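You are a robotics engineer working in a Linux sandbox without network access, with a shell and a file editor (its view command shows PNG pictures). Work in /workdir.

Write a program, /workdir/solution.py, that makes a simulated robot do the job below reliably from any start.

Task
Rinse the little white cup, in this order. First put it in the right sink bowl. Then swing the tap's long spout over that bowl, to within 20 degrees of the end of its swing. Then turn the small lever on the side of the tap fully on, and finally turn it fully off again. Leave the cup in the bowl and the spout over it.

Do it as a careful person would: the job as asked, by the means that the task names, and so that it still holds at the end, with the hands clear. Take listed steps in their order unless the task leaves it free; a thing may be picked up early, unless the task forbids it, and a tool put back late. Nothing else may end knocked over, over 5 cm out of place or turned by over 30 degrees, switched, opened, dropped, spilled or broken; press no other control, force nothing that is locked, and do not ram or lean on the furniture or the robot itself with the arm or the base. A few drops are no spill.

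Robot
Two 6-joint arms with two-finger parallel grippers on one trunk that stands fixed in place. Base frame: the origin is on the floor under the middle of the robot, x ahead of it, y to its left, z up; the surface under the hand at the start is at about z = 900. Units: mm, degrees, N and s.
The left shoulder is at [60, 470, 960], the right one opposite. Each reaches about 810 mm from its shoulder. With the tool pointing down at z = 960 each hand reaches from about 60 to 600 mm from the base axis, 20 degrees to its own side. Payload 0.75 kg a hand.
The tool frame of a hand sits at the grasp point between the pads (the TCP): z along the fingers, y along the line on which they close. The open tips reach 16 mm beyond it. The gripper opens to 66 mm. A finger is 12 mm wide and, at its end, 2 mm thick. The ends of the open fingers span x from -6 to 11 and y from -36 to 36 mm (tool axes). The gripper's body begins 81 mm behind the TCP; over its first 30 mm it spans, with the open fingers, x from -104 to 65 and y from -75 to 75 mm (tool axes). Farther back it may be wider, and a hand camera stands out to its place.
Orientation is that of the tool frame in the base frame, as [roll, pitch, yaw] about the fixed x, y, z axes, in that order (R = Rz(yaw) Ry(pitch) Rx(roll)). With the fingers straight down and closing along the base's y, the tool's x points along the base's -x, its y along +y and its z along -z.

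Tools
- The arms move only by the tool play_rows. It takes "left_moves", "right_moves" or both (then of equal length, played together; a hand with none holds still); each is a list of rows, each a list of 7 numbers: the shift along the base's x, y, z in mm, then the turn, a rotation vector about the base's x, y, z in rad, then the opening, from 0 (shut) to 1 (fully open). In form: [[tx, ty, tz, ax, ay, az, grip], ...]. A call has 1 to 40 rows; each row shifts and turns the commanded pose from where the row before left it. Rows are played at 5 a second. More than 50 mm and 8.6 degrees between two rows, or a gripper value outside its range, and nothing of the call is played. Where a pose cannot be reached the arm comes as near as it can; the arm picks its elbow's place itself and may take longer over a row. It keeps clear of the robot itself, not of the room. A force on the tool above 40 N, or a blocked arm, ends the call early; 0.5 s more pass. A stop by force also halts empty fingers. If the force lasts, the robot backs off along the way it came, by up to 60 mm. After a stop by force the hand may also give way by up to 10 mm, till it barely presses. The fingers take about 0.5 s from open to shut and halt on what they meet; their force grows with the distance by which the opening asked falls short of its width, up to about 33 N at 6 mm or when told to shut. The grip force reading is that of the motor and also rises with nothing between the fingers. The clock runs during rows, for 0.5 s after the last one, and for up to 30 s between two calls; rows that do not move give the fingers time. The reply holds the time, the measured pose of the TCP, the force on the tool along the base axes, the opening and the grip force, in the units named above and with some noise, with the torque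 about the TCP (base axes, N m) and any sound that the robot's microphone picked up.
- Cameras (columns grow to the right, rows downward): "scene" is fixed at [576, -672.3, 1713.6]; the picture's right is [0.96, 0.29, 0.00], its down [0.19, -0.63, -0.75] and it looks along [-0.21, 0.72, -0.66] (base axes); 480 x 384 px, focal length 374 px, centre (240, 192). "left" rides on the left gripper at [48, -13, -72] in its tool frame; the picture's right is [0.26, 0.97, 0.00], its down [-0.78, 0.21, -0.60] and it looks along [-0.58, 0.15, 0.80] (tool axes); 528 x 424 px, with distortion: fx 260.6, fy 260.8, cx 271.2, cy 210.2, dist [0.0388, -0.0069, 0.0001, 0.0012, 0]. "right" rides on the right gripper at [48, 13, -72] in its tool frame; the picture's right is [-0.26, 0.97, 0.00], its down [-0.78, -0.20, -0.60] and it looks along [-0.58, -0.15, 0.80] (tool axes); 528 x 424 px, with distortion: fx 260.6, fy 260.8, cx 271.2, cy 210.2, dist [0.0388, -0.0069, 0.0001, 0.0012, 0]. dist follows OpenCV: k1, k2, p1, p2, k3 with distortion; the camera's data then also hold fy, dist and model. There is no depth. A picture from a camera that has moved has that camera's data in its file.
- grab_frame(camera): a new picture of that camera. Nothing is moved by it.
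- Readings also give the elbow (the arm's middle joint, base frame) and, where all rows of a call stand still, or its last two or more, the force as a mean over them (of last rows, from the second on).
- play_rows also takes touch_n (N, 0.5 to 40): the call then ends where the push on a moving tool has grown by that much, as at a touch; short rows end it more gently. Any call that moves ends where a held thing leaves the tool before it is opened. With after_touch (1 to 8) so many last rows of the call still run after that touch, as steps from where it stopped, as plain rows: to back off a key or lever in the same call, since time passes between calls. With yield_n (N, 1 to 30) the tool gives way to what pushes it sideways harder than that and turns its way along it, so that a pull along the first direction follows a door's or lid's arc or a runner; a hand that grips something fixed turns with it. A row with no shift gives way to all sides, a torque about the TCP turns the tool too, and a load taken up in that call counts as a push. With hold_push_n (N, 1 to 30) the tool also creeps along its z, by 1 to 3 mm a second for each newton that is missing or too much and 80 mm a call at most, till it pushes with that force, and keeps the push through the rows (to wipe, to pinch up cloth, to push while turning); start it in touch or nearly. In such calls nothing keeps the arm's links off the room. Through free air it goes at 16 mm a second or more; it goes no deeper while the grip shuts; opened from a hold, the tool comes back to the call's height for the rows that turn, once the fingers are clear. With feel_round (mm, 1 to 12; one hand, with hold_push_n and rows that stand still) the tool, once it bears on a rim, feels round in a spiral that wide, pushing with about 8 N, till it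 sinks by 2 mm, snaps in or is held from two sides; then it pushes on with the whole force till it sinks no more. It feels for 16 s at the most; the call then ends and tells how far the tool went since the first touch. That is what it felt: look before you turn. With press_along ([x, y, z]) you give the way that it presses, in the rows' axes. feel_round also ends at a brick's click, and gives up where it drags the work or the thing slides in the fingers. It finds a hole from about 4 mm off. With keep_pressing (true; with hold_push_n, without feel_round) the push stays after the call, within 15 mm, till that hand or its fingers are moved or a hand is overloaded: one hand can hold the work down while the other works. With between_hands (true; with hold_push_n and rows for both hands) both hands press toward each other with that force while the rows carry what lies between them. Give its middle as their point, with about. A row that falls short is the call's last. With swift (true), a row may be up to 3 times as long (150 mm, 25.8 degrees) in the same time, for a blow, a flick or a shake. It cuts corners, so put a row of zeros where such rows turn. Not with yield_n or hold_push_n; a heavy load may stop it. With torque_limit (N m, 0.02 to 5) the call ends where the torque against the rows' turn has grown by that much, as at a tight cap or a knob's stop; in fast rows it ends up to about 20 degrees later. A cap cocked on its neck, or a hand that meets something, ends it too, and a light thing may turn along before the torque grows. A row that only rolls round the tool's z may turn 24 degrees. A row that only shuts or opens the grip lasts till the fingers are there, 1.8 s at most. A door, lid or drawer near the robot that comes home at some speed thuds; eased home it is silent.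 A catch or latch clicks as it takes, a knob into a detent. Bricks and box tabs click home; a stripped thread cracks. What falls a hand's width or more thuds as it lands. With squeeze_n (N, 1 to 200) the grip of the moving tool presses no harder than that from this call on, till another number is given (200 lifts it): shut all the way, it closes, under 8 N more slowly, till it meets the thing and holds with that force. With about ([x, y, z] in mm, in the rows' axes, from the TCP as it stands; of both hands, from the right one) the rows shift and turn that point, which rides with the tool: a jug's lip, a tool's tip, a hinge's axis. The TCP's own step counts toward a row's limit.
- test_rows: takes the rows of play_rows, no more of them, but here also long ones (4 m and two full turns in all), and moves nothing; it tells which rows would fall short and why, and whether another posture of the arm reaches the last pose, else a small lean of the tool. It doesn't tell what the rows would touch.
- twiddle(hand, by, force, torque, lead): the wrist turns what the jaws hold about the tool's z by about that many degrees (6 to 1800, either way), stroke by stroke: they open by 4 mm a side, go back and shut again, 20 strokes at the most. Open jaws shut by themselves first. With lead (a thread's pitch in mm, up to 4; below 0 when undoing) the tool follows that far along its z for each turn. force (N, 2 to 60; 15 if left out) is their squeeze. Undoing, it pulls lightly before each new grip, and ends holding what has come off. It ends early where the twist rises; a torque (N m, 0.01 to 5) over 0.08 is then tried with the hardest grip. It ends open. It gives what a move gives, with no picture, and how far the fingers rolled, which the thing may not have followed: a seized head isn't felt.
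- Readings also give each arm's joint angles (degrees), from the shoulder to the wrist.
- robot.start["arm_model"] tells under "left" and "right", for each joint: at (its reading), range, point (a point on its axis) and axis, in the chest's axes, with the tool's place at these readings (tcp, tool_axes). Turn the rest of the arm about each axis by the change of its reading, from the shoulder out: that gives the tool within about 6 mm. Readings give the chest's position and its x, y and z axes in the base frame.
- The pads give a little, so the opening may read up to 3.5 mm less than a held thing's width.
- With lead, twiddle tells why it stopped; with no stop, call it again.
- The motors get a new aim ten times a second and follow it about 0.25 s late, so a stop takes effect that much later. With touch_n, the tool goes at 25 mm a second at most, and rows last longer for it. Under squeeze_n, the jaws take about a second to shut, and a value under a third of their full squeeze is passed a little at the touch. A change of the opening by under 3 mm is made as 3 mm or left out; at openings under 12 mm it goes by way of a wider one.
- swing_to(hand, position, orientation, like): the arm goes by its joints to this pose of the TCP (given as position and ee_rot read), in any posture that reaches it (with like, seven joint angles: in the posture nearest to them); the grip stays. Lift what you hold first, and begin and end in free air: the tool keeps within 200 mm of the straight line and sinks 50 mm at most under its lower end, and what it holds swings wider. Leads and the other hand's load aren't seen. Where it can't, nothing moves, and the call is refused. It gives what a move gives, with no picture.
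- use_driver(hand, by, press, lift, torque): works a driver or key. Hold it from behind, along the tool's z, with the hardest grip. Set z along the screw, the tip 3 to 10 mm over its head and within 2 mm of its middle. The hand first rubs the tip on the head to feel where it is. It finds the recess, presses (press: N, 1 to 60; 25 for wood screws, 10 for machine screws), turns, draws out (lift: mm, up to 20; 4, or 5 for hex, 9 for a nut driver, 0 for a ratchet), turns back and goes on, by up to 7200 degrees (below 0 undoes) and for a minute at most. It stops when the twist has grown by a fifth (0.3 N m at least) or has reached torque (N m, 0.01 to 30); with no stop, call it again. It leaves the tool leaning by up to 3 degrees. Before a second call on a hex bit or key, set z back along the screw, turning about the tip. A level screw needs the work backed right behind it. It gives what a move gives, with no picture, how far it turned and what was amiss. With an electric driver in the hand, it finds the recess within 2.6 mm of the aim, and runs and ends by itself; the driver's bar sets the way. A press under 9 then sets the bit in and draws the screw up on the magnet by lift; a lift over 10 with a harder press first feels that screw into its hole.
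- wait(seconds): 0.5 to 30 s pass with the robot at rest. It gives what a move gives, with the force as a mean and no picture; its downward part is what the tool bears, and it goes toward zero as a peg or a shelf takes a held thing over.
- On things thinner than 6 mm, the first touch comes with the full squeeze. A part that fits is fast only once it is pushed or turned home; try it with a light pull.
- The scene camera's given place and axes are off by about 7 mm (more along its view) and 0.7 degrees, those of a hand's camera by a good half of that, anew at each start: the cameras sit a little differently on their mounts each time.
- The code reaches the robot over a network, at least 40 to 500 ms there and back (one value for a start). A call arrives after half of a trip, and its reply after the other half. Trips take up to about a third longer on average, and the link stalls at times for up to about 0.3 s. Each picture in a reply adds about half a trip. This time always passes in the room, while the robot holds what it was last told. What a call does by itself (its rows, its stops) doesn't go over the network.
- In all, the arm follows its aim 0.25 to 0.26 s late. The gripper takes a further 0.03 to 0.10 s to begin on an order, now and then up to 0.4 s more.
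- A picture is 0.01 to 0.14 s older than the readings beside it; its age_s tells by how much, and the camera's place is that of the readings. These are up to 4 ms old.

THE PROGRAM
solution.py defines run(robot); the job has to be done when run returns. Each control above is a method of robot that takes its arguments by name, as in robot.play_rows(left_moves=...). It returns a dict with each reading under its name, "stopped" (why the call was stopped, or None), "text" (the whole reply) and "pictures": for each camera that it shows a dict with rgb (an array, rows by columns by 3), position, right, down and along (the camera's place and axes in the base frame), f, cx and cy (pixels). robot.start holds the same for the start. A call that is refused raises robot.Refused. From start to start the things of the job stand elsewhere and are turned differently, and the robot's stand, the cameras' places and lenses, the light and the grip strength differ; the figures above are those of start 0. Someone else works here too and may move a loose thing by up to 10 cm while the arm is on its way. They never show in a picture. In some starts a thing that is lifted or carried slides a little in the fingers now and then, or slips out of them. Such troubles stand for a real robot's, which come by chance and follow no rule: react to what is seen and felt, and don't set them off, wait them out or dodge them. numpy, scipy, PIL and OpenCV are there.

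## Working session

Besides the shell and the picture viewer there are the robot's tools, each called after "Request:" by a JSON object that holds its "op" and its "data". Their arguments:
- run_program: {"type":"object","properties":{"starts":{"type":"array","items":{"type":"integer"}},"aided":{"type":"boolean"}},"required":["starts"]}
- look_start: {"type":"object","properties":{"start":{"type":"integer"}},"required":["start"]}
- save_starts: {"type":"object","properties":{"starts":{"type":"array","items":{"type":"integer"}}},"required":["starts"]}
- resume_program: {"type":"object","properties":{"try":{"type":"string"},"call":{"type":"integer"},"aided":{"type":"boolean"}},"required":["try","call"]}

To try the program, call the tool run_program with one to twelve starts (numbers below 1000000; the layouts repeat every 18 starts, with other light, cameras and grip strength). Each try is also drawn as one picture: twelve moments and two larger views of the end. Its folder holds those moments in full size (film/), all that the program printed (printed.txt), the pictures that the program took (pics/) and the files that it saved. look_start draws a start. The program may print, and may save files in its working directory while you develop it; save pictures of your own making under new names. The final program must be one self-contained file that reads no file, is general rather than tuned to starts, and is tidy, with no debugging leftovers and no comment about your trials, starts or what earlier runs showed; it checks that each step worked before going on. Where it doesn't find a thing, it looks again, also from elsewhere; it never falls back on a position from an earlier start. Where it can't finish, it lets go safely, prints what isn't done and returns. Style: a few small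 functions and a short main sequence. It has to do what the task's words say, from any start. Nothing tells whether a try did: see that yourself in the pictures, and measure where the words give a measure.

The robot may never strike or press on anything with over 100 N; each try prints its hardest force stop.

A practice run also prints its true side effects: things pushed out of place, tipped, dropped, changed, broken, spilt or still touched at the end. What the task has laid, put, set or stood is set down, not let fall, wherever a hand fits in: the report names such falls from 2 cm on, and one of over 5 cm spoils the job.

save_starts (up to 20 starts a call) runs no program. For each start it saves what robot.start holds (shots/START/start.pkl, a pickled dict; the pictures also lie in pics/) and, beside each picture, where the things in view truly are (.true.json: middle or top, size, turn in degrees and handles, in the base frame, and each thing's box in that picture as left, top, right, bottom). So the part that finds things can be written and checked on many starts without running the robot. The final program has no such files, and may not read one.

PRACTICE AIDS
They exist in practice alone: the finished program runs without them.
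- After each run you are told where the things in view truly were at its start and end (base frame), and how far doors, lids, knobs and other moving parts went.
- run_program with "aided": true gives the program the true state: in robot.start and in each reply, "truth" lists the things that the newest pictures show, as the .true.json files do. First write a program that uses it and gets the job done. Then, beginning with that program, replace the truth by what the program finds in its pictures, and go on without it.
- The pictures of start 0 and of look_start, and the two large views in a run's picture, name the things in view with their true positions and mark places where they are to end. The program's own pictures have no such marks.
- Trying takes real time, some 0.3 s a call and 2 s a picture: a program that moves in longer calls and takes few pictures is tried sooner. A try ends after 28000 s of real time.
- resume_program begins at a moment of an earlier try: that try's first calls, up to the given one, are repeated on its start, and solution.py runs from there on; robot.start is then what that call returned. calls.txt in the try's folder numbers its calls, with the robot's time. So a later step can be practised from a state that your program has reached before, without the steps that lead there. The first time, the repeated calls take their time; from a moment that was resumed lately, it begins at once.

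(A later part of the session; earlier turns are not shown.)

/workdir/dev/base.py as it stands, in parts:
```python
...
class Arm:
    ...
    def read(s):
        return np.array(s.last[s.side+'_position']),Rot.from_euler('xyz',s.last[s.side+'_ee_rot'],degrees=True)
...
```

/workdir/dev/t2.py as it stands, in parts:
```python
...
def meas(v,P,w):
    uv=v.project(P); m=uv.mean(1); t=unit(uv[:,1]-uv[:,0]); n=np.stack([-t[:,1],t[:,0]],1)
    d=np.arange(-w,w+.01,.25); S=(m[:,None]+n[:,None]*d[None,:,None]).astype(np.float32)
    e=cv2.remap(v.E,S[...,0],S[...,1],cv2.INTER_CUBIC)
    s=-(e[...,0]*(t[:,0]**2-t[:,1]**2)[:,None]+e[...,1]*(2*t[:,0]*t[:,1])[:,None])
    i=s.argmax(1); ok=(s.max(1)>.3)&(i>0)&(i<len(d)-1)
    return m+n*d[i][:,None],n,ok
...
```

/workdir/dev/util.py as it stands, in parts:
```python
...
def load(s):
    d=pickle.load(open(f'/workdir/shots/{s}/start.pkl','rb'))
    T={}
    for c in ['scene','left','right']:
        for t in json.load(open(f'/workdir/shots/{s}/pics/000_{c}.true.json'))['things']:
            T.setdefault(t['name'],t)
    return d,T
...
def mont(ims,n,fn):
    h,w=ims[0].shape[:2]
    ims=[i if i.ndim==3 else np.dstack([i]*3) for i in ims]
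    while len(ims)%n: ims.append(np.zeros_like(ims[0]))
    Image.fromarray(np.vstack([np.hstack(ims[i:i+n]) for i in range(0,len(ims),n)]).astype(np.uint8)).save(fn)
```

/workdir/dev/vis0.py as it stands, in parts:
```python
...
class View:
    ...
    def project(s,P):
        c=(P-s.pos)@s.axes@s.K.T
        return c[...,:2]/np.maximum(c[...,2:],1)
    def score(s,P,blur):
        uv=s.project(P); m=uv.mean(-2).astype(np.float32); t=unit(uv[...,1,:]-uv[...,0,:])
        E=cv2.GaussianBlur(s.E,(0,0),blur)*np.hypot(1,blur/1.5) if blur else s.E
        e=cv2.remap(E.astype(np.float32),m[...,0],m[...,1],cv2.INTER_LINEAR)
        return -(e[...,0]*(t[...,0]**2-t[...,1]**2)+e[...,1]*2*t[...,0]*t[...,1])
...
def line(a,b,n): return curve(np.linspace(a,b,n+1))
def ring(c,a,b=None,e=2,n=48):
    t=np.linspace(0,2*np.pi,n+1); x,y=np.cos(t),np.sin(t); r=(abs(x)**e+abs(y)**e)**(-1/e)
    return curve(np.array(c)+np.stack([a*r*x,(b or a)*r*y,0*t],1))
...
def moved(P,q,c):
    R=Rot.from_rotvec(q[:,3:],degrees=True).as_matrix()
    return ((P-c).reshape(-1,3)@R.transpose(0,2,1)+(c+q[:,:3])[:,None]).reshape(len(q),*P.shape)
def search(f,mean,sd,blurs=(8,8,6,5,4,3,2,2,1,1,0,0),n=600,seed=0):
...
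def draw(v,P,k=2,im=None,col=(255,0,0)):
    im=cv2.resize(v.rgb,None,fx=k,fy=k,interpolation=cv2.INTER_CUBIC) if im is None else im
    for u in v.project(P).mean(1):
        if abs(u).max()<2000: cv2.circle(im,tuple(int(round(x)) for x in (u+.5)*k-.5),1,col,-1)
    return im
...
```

View /workdir/dev/a.png

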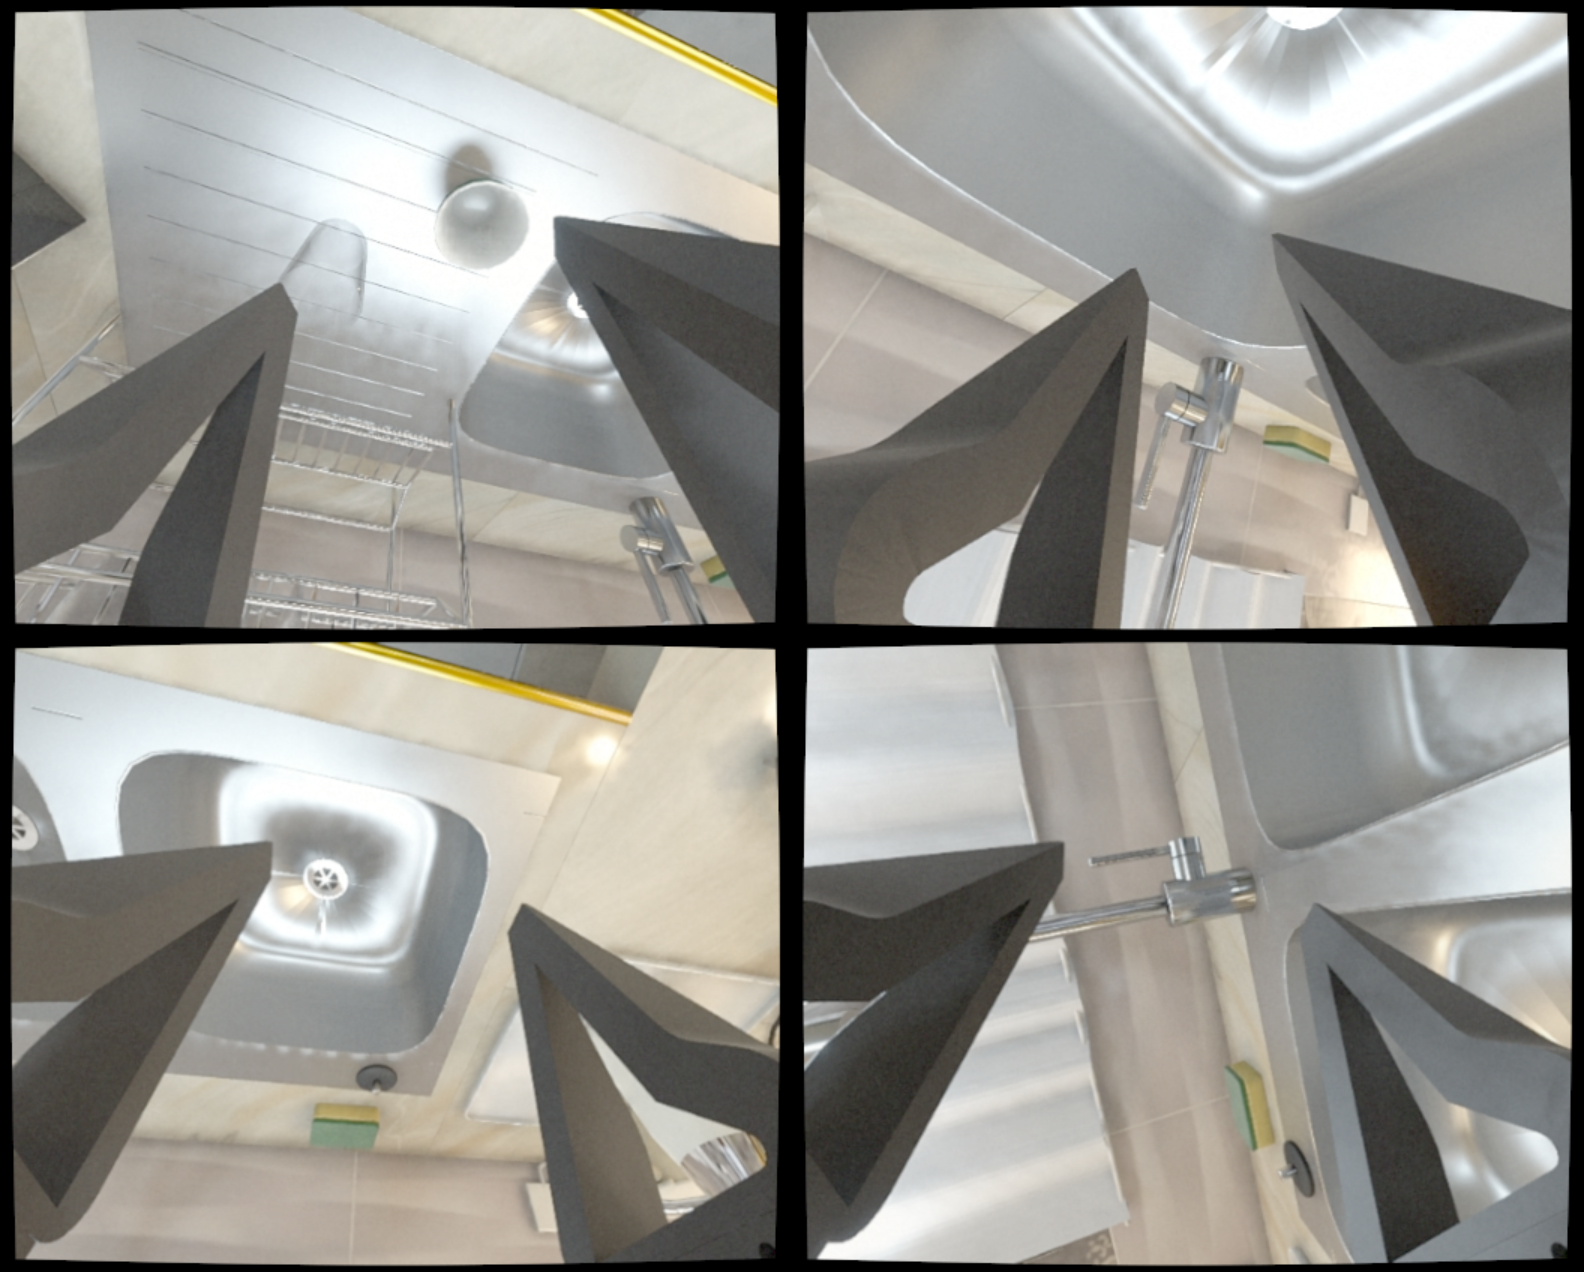

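```bash
cd /workdir/dev; cat > t5.py <<'E'
from util import *; from vis0 import *
exec(open('t2.py').read().split('def meas')[1].split('for it in')[0].join(['def meas','']))
V=pickle.load(open('F.pkl','rb'))
D={}
for s in 'mp': D.update({s+k:v for k,v in dict(tz=16,bx=-6,by=0,cx=-16,cy=0,ax=6,ay=2,dx=12,dy=18).items()})
keys=list(D); D0=dict(D)
def model(v,D):
    o=[]
    for s,sg in(('m',-1),('p',1)):
        g=lambda k:D[s+k]; h=v.w/2
        o+=[line([4,sg*h,g('tz')],[-4,sg*h,g('tz')],6),line([g('bx'),sg*(h+g('by')),15],[g('cx'),sg*(h+g('cy')),-35],16),line([g('ax'),sg*(h+g('ay')),15],[g('dx'),sg*(h+g('dy')),-20],16)]
    return np.vstack(o)
for it in range(16):
    if it in(0,4,8):
      for v in V:
        P=model(v,D); v.pos=v.pos0.copy()
        q,v.sc=search(lambda q,b:v.score(P+q[:,None,None],b).mean(1),[0]*3,[3]*3,n=200); v.pos=v.pos-q
    nk=len(keys); N=nk+6*len(V); H=np.zeros((N,N)); g=np.zeros(N); rs=[]
    for vi,v in enumerate(V):
        if it==0: v.axes0=v.axes.copy()
        P=model(v,D); tg,n,ok=meas(v,P,12 if it<4 else 4)
        res=lambda P:((v.project(P).mean(-2)-tg)*n).sum(-1)
        r=res(P); w=ok/(1+(r/(4 if it<6 else 1))**2)/0.7**2; rs+=list(r[ok])
        J=[(res(model(v,{**D,k:D[k]+.01}))-r)/.01 for k in keys]+list((res(moved(P,np.eye(6)*.01,v.pos))-r)/.01)
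        J=np.array(J).T; idx=np.r_[:nk,nk+6*vi:nk+6*vi+6]
        H[np.ix_(idx,idx)]+=J.T@(J*w[:,None]); g[idx]+=J.T@(w*r)
        i3=idx[nk:nk+3]; H[i3,i3]+=1/6; g[i3]+=(v.pos0-v.pos)/6
        i3=idx[nk+3:]; H[i3,i3]+=1/.1; g[i3]+=-Rot.from_matrix(v.axes@v.axes0.T).as_rotvec(degrees=True)/.1
    for i,k in enumerate(keys): H[i,i]+=.02; g[i]+=.02*(D[k]-D0[k])
    x=-np.linalg.solve(H,g)
    for k,dx in zip(keys,x): D[k]+=dx
    for vi,v in enumerate(V): fix(v,x[nk+6*vi:nk+6*vi+6],v.pos.copy())
    if it%4==3: print(it,len(rs),np.median(np.abs(rs)).round(3),{k:round(float(D[k]),1) for k in keys})
e=np.array([np.r_[v.pos-v.pos0,Rot.from_matrix(v.axes@v.axes0.T).as_rotvec(degrees=True),v.sc] for v in V]); np.set_printoptions(suppress=True,linewidth=200)
print(np.hstack([e[0:40:2],e[1:40:2]]).round(1)); print(e[40:].round(1)); print(e.mean(0).round(1),e.std(0).round(1))
print(np.array([v.pos0 for v in V[:8]]).round(1))
E
python3 t5.py
```

```text
3 3273 0.25 {'mtz': 11.8, 'mbx': 1.8, 'mby': -0.5, 'mcx': -16.9, 'mcy': 4.5, 'max': 8.0, 'may': 3.8, 'mdx': 15.6, 'mdy': 17.8, 'ptz': 18.3, 'pbx': -3.5, 'pby': -0.0, 'pcx': -22.1, 'pcy': 5.2, 'pax': 7.9, 'pay': 2.3, 'pdx': 15.4, 'pdy': 16.4}
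7 3172 0.25 {'mtz': 9.5, 'mbx': 3.4, 'mby': -0.8, 'mcx': -14.8, 'mcy': 4.1, 'max': 8.8, 'may': 2.1, 'mdx': 15.9, 'mdy': 17.2, 'ptz': 18.9, 'pbx': -4.1, 'pby': 0.0, 'pcx': -21.9, 'pcy': 4.8, 'pax': 7.7, 'pay': 2.9, 'pdx': 15.0, 'pdy': 17.1}
11 3159 0.25 {'mtz': 9.5, 'mbx': 3.7, 'mby': -0.9, 'mcx': -14.7, 'mcy': 4.0, 'max': 8.9, 'may': 1.7, 'mdx': 15.9, 'mdy': 17.0, 'ptz': 18.8, 'pbx': -4.0, 'pby': 0.0, 'pcx': -21.8, 'pcy': 4.8, 'pax': 7.7, 'pay': 2.8, 'pdx': 15.0, 'pdy': 17.0}
15 3150 0.25 {'mtz': 9.5, 'mbx': 3.4, 'mby': -0.8, 'mcx': -14.9, 'mcy': 4.2, 'max': 8.9, 'may': 1.9, 'mdx': 15.9, 'mdy': 17.2, 'ptz': 18.9, 'pbx': -4.2, 'pby': 0.0, 'pcx': -21.9, 'pcy': 4.8, 'pax': 7.6, 'pay': 2.9, 'pdx': 15.0, 'pdy': 17.2}
[[  1.   -0.3  -4.1   0.1   0.2  -0.3   0.6  -4.2  -1.7  -0.7   0.1  -0.2  -0.    0.7]
 [ -1.9  -0.2   5.8   0.4  -0.2  -0.3   0.8  -2.7  -0.6  -3.    0.    0.1  -0.3   0.7]
 [ -0.2  -1.    1.8  -0.2   0.3   0.    0.8  -3.6  -1.8   2.6   0.2  -0.   -0.1   0.6]
 [  1.    2.2  -3.1  -0.1  -0.1  -0.2   0.8   0.8   0.1  -0.9   0.3  -0.2  -0.4   0.5]
 [  1.3  -0.8   2.9  -0.2   0.3  -0.3   0.8   0.3  -1.3  -0.2   0.2  -0.2  -0.2   0.6]
 [  1.9  -0.8  -0.7  -0.2   0.1   0.1   0.8  -1.6  -1.3   3.9   0.2  -0.    0.    0.7]
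 [ -1.   -1.6   1.9   0.3  -0.    0.1   0.8  -1.2  -0.6  -4.9   0.2  -0.1  -0.3   0.6]
 [  3.7  -0.5   0.9  -0.4   0.4  -0.1   0.8  -0.8   4.2   5.3   0.   -0.2   1.1   0.6]
 [ -1.3  -3.2   2.4  -0.   -0.    0.3   0.8  -1.3  -1.9  -3.6   0.1  -0.4   0.2   0.6]
 [ -6.8  -2.2   1.6   0.1  -0.    0.2   0.8   1.4   1.3   2.4  -0.2   0.2  -0.    0.6]
 [  5.9  -2.3  -1.1  -0.1   0.3  -0.3   0.8  -1.4  -2.   -3.9  -0.2   0.2   0.4   0.6]
 [ -2.9   5.    0.1   0.   -0.   -0.3   0.8  -4.1  -1.2  -1.5   0.   -0.5   0.3   0.6]
 [ -2.9   1.8  -1.8  -0.    0.2   0.2   0.8  -5.5  -1.7   3.8   0.1  -0.1  -0.1   0.7]
 [ -5.3  -2.3   8.2  -0.    0.   -0.1   0.7   1.7  -2.4   3.   -0.3   0.1  -0.5   0.7]
 [  1.6  -0.7  -2.9  -0.5   0.    0.3   0.6  -2.7  -2.   -1.    0.1  -0.3  -0.3   0.6]
 [  2.1  -0.4   1.3   0.1   0.   -0.1   0.8  -2.2  -0.8   3.6  -0.1   0.2  -0.1   0.7]
 [  5.    4.8 -12.1  -0.   -0.2  -0.2   0.8   1.8   5.4  -0.3   0.2   0.2   1.4   0.6]
 [ -5.   -1.2  -1.6  -0.3  -0.1   0.1   0.8  -0.4  -0.8   4.3  -0.    0.   -0.5   0.6]
 [  3.1   2.3  -2.9   0.3  -0.    0.2   0.8   3.1  -3.9   3.6   0.1   0.1  -0.3   0.7]
 [  6.3  -2.3  -9.7   0.1  -0.2  -0.3   0.8  -1.4  -0.    1.7  -0.5   0.2  -0.6   0.6]]
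[[ 3.2 -3.4  3.5  0.1  0.1 -0.3  0.8]
 [ 3.8 -2.4  1.7 -0.   0.2  0.1  0.7]
 [ 3.3 -2.1  2.1 -0.2  0.2  0.2  0.8]
 [ 3.2  1.3 -3.6  0.2 -0.2  0.1  0.6]
 [ 3.   3.1 -4.1  0.3 -0.2  0.4  0.7]]
[-0.  -0.4  0.   0.   0.  -0.   0.7] [3.1 2.2 3.8 0.2 0.2 0.4 0.1]
[[ 48.6 -12.4 -72.5]
 [ 48.7  13.1 -73.4]
 [ 47.4 -13.1 -73.1]
 [ 47.7  12.9 -73.7]
 [ 48.6 -12.5 -72.8]
 [ 48.5  13.2 -73.1]
 [ 48.4 -13.3 -73. ]
 [ 48.3  12.2 -72.9]]
```

```bash
cd /workdir/dev; cat >> t5.py <<'E'
g=lambda im:(255*(im/255.)**.6).astype('uint8')
mont([g(draw(V[i],model(V[i],D),k=2))[220:560,260:900] for i in(40,42,36,44,32,26,15,33)],2,'a.png')
E
python3 t5.py >/dev/null
```

```text
(no output)
```

View /workdir/dev/a.png

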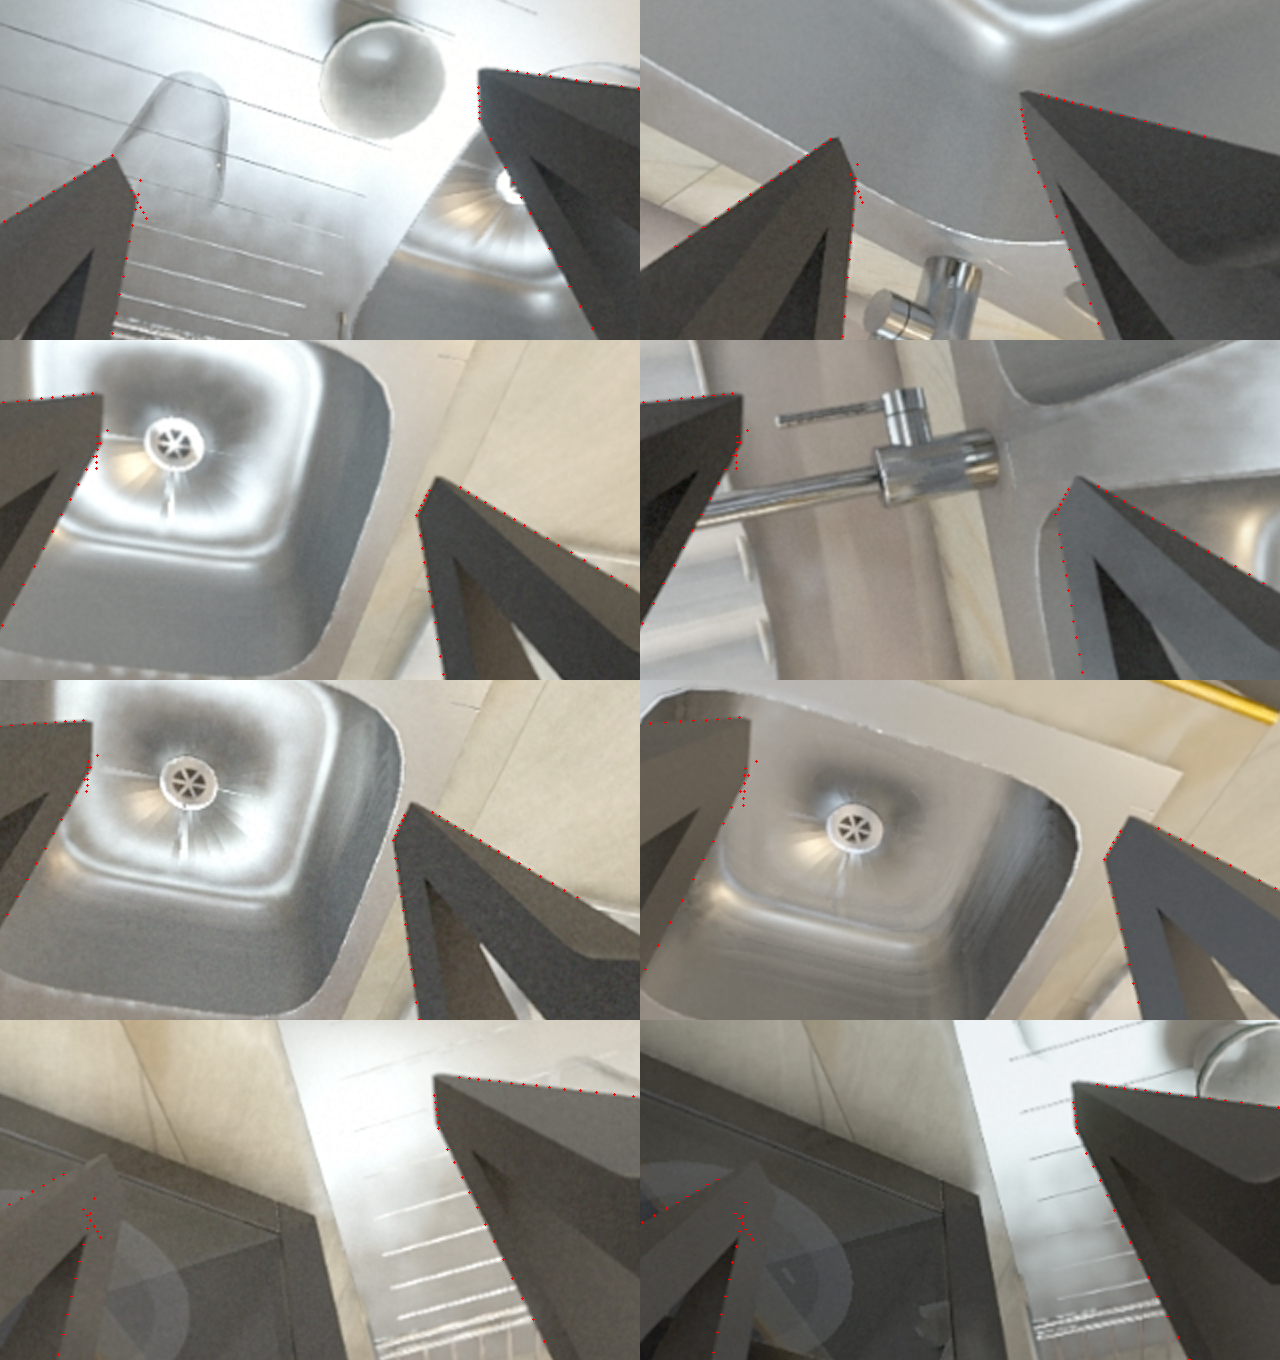

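```bash
cd /workdir/dev; cat > t5.py <<'E'
from util import *; from vis0 import *
exec(open('t2.py').read().split('def meas')[1].split('for it in')[0].join(['def meas','']))
V=pickle.load(open('F.pkl','rb')); V=V[0:40:2]+V[40:]
import os
if os.path.exists('F2.pkl'): V+=pickle.load(open('F2.pkl','rb'))
D={}
for s,o in (('m',5),('p',0)): D.update({s+k:v for k,v in dict(tz=16,ty=0,bx=-6+o,cx=-22+o,cy=4.5,ax=6+o,ay=2.5,dx=14+o,dy=17).items()})
keys=list(D); D0=dict(D)
def model(v,D):
    o=[]
    for s,sg in(('m',-1),('p',1)):
        g=lambda k:D[s+k]; h=v.w/2
        B=[g('bx'),sg*(h+g('ty')),g('tz')]
        o+=[line([g('ax'),*B[1:]],B,6),line(B,[g('cx'),sg*(h+g('cy')),-35],16),line([g('ax'),sg*(h+g('ay')),g('tz')],[g('dx'),sg*(h+g('dy')),-20],16)]
    return np.vstack(o)
for it in range(24):
    if it in(0,4,8,12):
      for v in V:
        P=model(v,D); v.pos=v.pos0.copy()
        q,v.sc=search(lambda q,b:v.score(P+q[:,None,None],b).mean(1),[0]*3,[3]*3,n=200); v.pos=v.pos-q
    nk=len(keys); N=nk+6*len(V); H=np.zeros((N,N)); g=np.zeros(N); rs=[]
    for vi,v in enumerate(V):
        if it==0: v.axes0=v.axes.copy()
        P=model(v,D); tg,n,ok=meas(v,P,12 if it<4 else 4)
        res=lambda P:((v.project(P).mean(-2)-tg)*n).sum(-1)
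        r=res(P); w=ok/(1+(r/(4 if it<6 else 1))**2)/0.7**2; rs+=list(r[ok])
        J=[(res(model(v,{**D,k:D[k]+.01}))-r)/.01 for k in keys]+list((res(moved(P,np.eye(6)*.01,v.pos))-r)/.01)
        J=np.array(J).T; idx=np.r_[:nk,nk+6*vi:nk+6*vi+6]
        H[np.ix_(idx,idx)]+=J.T@(J*w[:,None]); g[idx]+=J.T@(w*r)
        i3=idx[nk:nk+3]; H[i3,i3]+=1/6; g[i3]+=(v.pos0-v.pos)/6
        i3=idx[nk+3:]; H[i3,i3]+=1/.1; g[i3]+=-Rot.from_matrix(v.axes@v.axes0.T).as_rotvec(degrees=True)/.1
    for i,k in enumerate(keys): w=4 if 'tz' in k else .05; H[i,i]+=w; g[i]+=w*(D[k]-D0[k])
    x=-np.linalg.solve(H,g)
    for k,dx in zip(keys,x): D[k]+=dx
    for vi,v in enumerate(V): fix(v,x[nk+6*vi:nk+6*vi+6],v.pos.copy())
    if it%8==7: print(it,len(rs),np.median(np.abs(rs)).round(3),{k:round(float(D[k]),1) for k in keys})
e=np.array([np.r_[v.pos-v.pos0,Rot.from_matrix(v.axes@v.axes0.T).as_rotvec(degrees=True),v.sc] for v in V]); np.set_printoptions(suppress=True,linewidth=200)
print(e[18:25].round(1)); print(e.mean(0).round(1),e.std(0).round(1),abs(e).max(0).round(1),e[:,-1].min())
E
python3 t5.py
```

```text
7 1777 0.25 {'mtz': 15.8, 'mty': 0.7, 'mbx': -1.6, 'mcx': -14.3, 'mcy': 3.5, 'max': 6.7, 'may': 6.4, 'mdx': 15.6, 'mdy': 17.3, 'ptz': 16.1, 'pty': 0.0, 'pbx': -4.9, 'pcx': -22.2, 'pcy': 4.4, 'pax': 4.1, 'pay': 7.6, 'pdx': 10.2, 'pdy': 24.4}
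15 1725 0.25 {'mtz': 15.5, 'mty': 0.6, 'mbx': -1.6, 'mcx': -16.3, 'mcy': 4.3, 'max': 8.7, 'may': 0.6, 'mdx': 16.9, 'mdy': 13.3, 'ptz': 16.5, 'pty': -0.4, 'pbx': -4.1, 'pcx': -22.3, 'pcy': 4.5, 'pax': 4.4, 'pay': 6.5, 'pdx': 12.1, 'pdy': 21.1}
23 1750 0.25 {'mtz': 15.5, 'mty': 0.6, 'mbx': -1.8, 'mcx': -17.6, 'mcy': 4.7, 'max': 10.2, 'may': -4.2, 'mdx': 17.2, 'mdy': 11.9, 'ptz': 16.7, 'pty': -0.9, 'pbx': -3.2, 'pcx': -21.7, 'pcy': 4.1, 'pax': 6.0, 'pay': 3.0, 'pdx': 13.7, 'pdy': 17.9}
[[  2.3   2.9  -2.5   0.3  -0.1   0.6   0.6]
 [  5.5  -2.  -10.    0.2  -0.2  -0.2   0.7]
 [  1.6  -2.7   6.8  -0.1  -0.2   0.4   0.8]
 [  1.7  -3.2   5.4  -0.1   0.1  -0.1   0.8]
 [  1.4  -2.7   5.8  -0.2   0.1   0.1   0.8]
 [  2.4   1.9  -3.2   0.2  -0.2   0.4   0.6]
 [  5.7   3.2 -10.9  -0.1  -0.1  -0.7   0.5]]
[ 0.  -0.1 -0.1 -0.  -0.   0.   0.7] [3.6 2.7 5.  0.2 0.2 0.6 0.1] [ 8.2  6.2 11.4  0.5  0.5  1.6  0.9] 0.506550049574268
```

```bash
cd /workdir/dev; sed -e 's/V=V\[0:40:2\]+V\[40:\]/V=V[0:40:2]+V[43:]/' -e "s/w=4 if 'tz' in k else .05/w=4 if 'tz' in k else .5/" -e 's/e\[18:25\]/e/' t5.py > t5l.py; python3 t5l.py; python3 -c "
from util import *
for s in range(0,20,3):
    p=load(s)[0]['pictures']['left']; print(p['f'],p['fy'],p['cx'],p['cy'],p['dist'])"
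```

```text
7 1554 0.25 {'mtz': 16.1, 'mty': 0.0, 'mbx': -1.2, 'mcx': -17.2, 'mcy': 4.2, 'max': 7.8, 'may': 3.9, 'mdx': 16.0, 'mdy': 16.9, 'ptz': 16.0, 'pty': -1.1, 'pbx': -1.8, 'pcx': -17.9, 'pcy': 2.5, 'pax': 4.0, 'pay': 10.6, 'pdx': 13.1, 'pdy': 7.9}
15 1643 0.25 {'mtz': 15.8, 'mty': -0.4, 'mbx': -1.4, 'mcx': -18.0, 'mcy': 4.0, 'max': 8.2, 'may': 1.9, 'mdx': 15.4, 'mdy': 17.3, 'ptz': 16.6, 'pty': -0.2, 'pbx': -1.9, 'pcx': -22.4, 'pcy': 6.1, 'pax': 7.8, 'pay': 1.3, 'pdx': 13.6, 'pdy': 6.2}
23 1644 0.25 {'mtz': 15.8, 'mty': -0.4, 'mbx': -1.4, 'mcx': -18.1, 'mcy': 4.0, 'max': 8.2, 'may': 1.9, 'mdx': 15.5, 'mdy': 17.3, 'ptz': 16.6, 'pty': -0.2, 'pbx': -1.9, 'pcx': -22.4, 'pcy': 6.1, 'pax': 7.8, 'pay': 1.5, 'pdx': 13.6, 'pdy': 6.1}
[[  0.9   1.1  -3.6   0.1   0.2  -0.3   0.7]
 [ -2.2   1.2   6.3   0.4  -0.1  -0.2   0.8]
 [ -0.3   0.4   2.4  -0.2   0.2   0.2   0.8]
 [  0.8   3.4  -2.2  -0.2  -0.2  -0.2   0.8]
 [  1.2   0.5   3.5  -0.2   0.3  -0.1   0.8]
 [  1.8   0.2  -0.   -0.3  -0.    0.1   0.8]
 [ -1.3  -0.4   2.4   0.3   0.    0.1   0.8]
 [  3.7   1.    1.4  -0.3   0.3   0.    0.8]
 [ -1.4  -2.    2.4   0.    0.    0.4   0.8]
 [ -7.2  -1.1   2.   -0.    0.1   0.2   0.8]
 [  6.   -1.   -0.8  -0.1   0.2  -0.2   0.8]
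 [ -3.2   6.    1.7  -0.2  -0.2  -0.4   0.8]
 [ -3.2   3.1  -0.9  -0.1   0.1   0.3   0.8]
 [ -5.4  -1.    8.7  -0.1   0.    0.1   0.7]
 [  1.6   0.6  -2.3  -0.4  -0.    0.3   0.8]
 [  2.    0.8   1.9   0.1  -0.   -0.1   0.8]
 [  4.9   5.9 -10.7  -0.   -0.3  -0.3   0.8]
 [ -5.3   0.2  -1.4  -0.2  -0.1   0.2   0.8]
 [  2.9   3.3  -1.9   0.2  -0.1   0.1   0.8]
 [  6.3  -1.   -9.4   0.2  -0.2  -0.3   0.8]
 [  3.1   2.2  -2.5   0.1  -0.3  -0.1   0.8]
 [  2.6   4.4  -3.2   0.3  -0.1   0.4   0.8]]
[ 0.4  1.3 -0.3 -0.  -0.   0.   0.8] [3.6 2.2 4.3 0.2 0.2 0.2 0. ] [ 7.2  6.  10.7  0.4  0.3  0.4  0.8] 0.7013574817232252
260.6 260.8 271.2 210.2 [ 0.0388 -0.0069  0.0001  0.0012  0.    ]
260.6 260.8 271.2 210.2 [ 0.0388 -0.0069  0.0001  0.0012  0.    ]
260.6 260.8 271.2 210.2 [ 0.0388 -0.0069  0.0001  0.0012  0.    ]
260.6 260.8 271.2 210.2 [ 0.0388 -0.0069  0.0001  0.0012  0.    ]
260.6 260.8 271.2 210.2 [ 0.0388 -0.0069  0.0001  0.0012  0.    ]
260.6 260.8 271.2 210.2 [ 0.0388 -0.0069  0.0001  0.0012  0.    ]
260.6 260.8 271.2 210.2 [ 0.0388 -0.0069  0.0001  0.0012  0.    ]
```

```bash
cd /workdir/dev; cat > t6.py <<'E'
from util import *; from vis0 import *
from scipy.optimize import least_squares
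V,D=pickle.load(open('V2.pkl','rb'))
ims=[]
acc=0
for n,v in V:
    if 'scene' not in n: continue
    s=int(n[:-5]); d,T=load(s); c=np.array(T['kahawa cup']['centre'])-np.array(T['sink right']['top'])*[1,1,0]; c[2]=903
    if s in (1,8,11,19):
        u=v.project(c+[0,0,25]); k=9
        im=cv2.resize(v.rgb,None,fx=k,fy=k,interpolation=cv2.INTER_CUBIC)
        for z,r in[(0,15),(8,20),(22,25),(41,30),(49,32)]: draw(v,ring(c+[0,0,z],r,n=60),k,im)
        x,y=(u*k).astype(int); ims.append(im[y-200:y+200,x-200:x+200])
L=pickle.load(open('../runs/002_start18/log.pkl','rb'))
P=[p for t,r in L for c,p in (r.get('pictures') or {}).items()]
v=View(P[1]); c=np.array([372,-191,952.])
M=np.vstack([ring(c,31.7,n=60),ring(c-[0,0,8],31,n=60)[18:42]])
q,sc=search(lambda q,b:v.score(moved(M,q,c),b).mean(1),[0]*6,[10,10,10,3,3,.01]); print(q,sc); fix(v,q,c)
k=5;im=cv2.resize(v.rgb,None,fx=k,fy=k,interpolation=cv2.INTER_CUBIC)
for z,r in[(0,15),(8,20),(22,25),(41,30),(49,32)]: draw(v,ring(c+[0,0,z-49],r,n=90),k,im)
a=np.vstack([np.hstack(ims[:2]),np.hstack(ims[2:])])
mont([a,im[50:850,880:1680]],2,'a.png')
E
python3 t6.py
```

```text
[ 3.81303162e-01 -2.09580786e+00 -7.05160086e+00  1.07737482e+00
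 -3.59936099e+00 -4.21045149e-03] 0.6268826097094577
```

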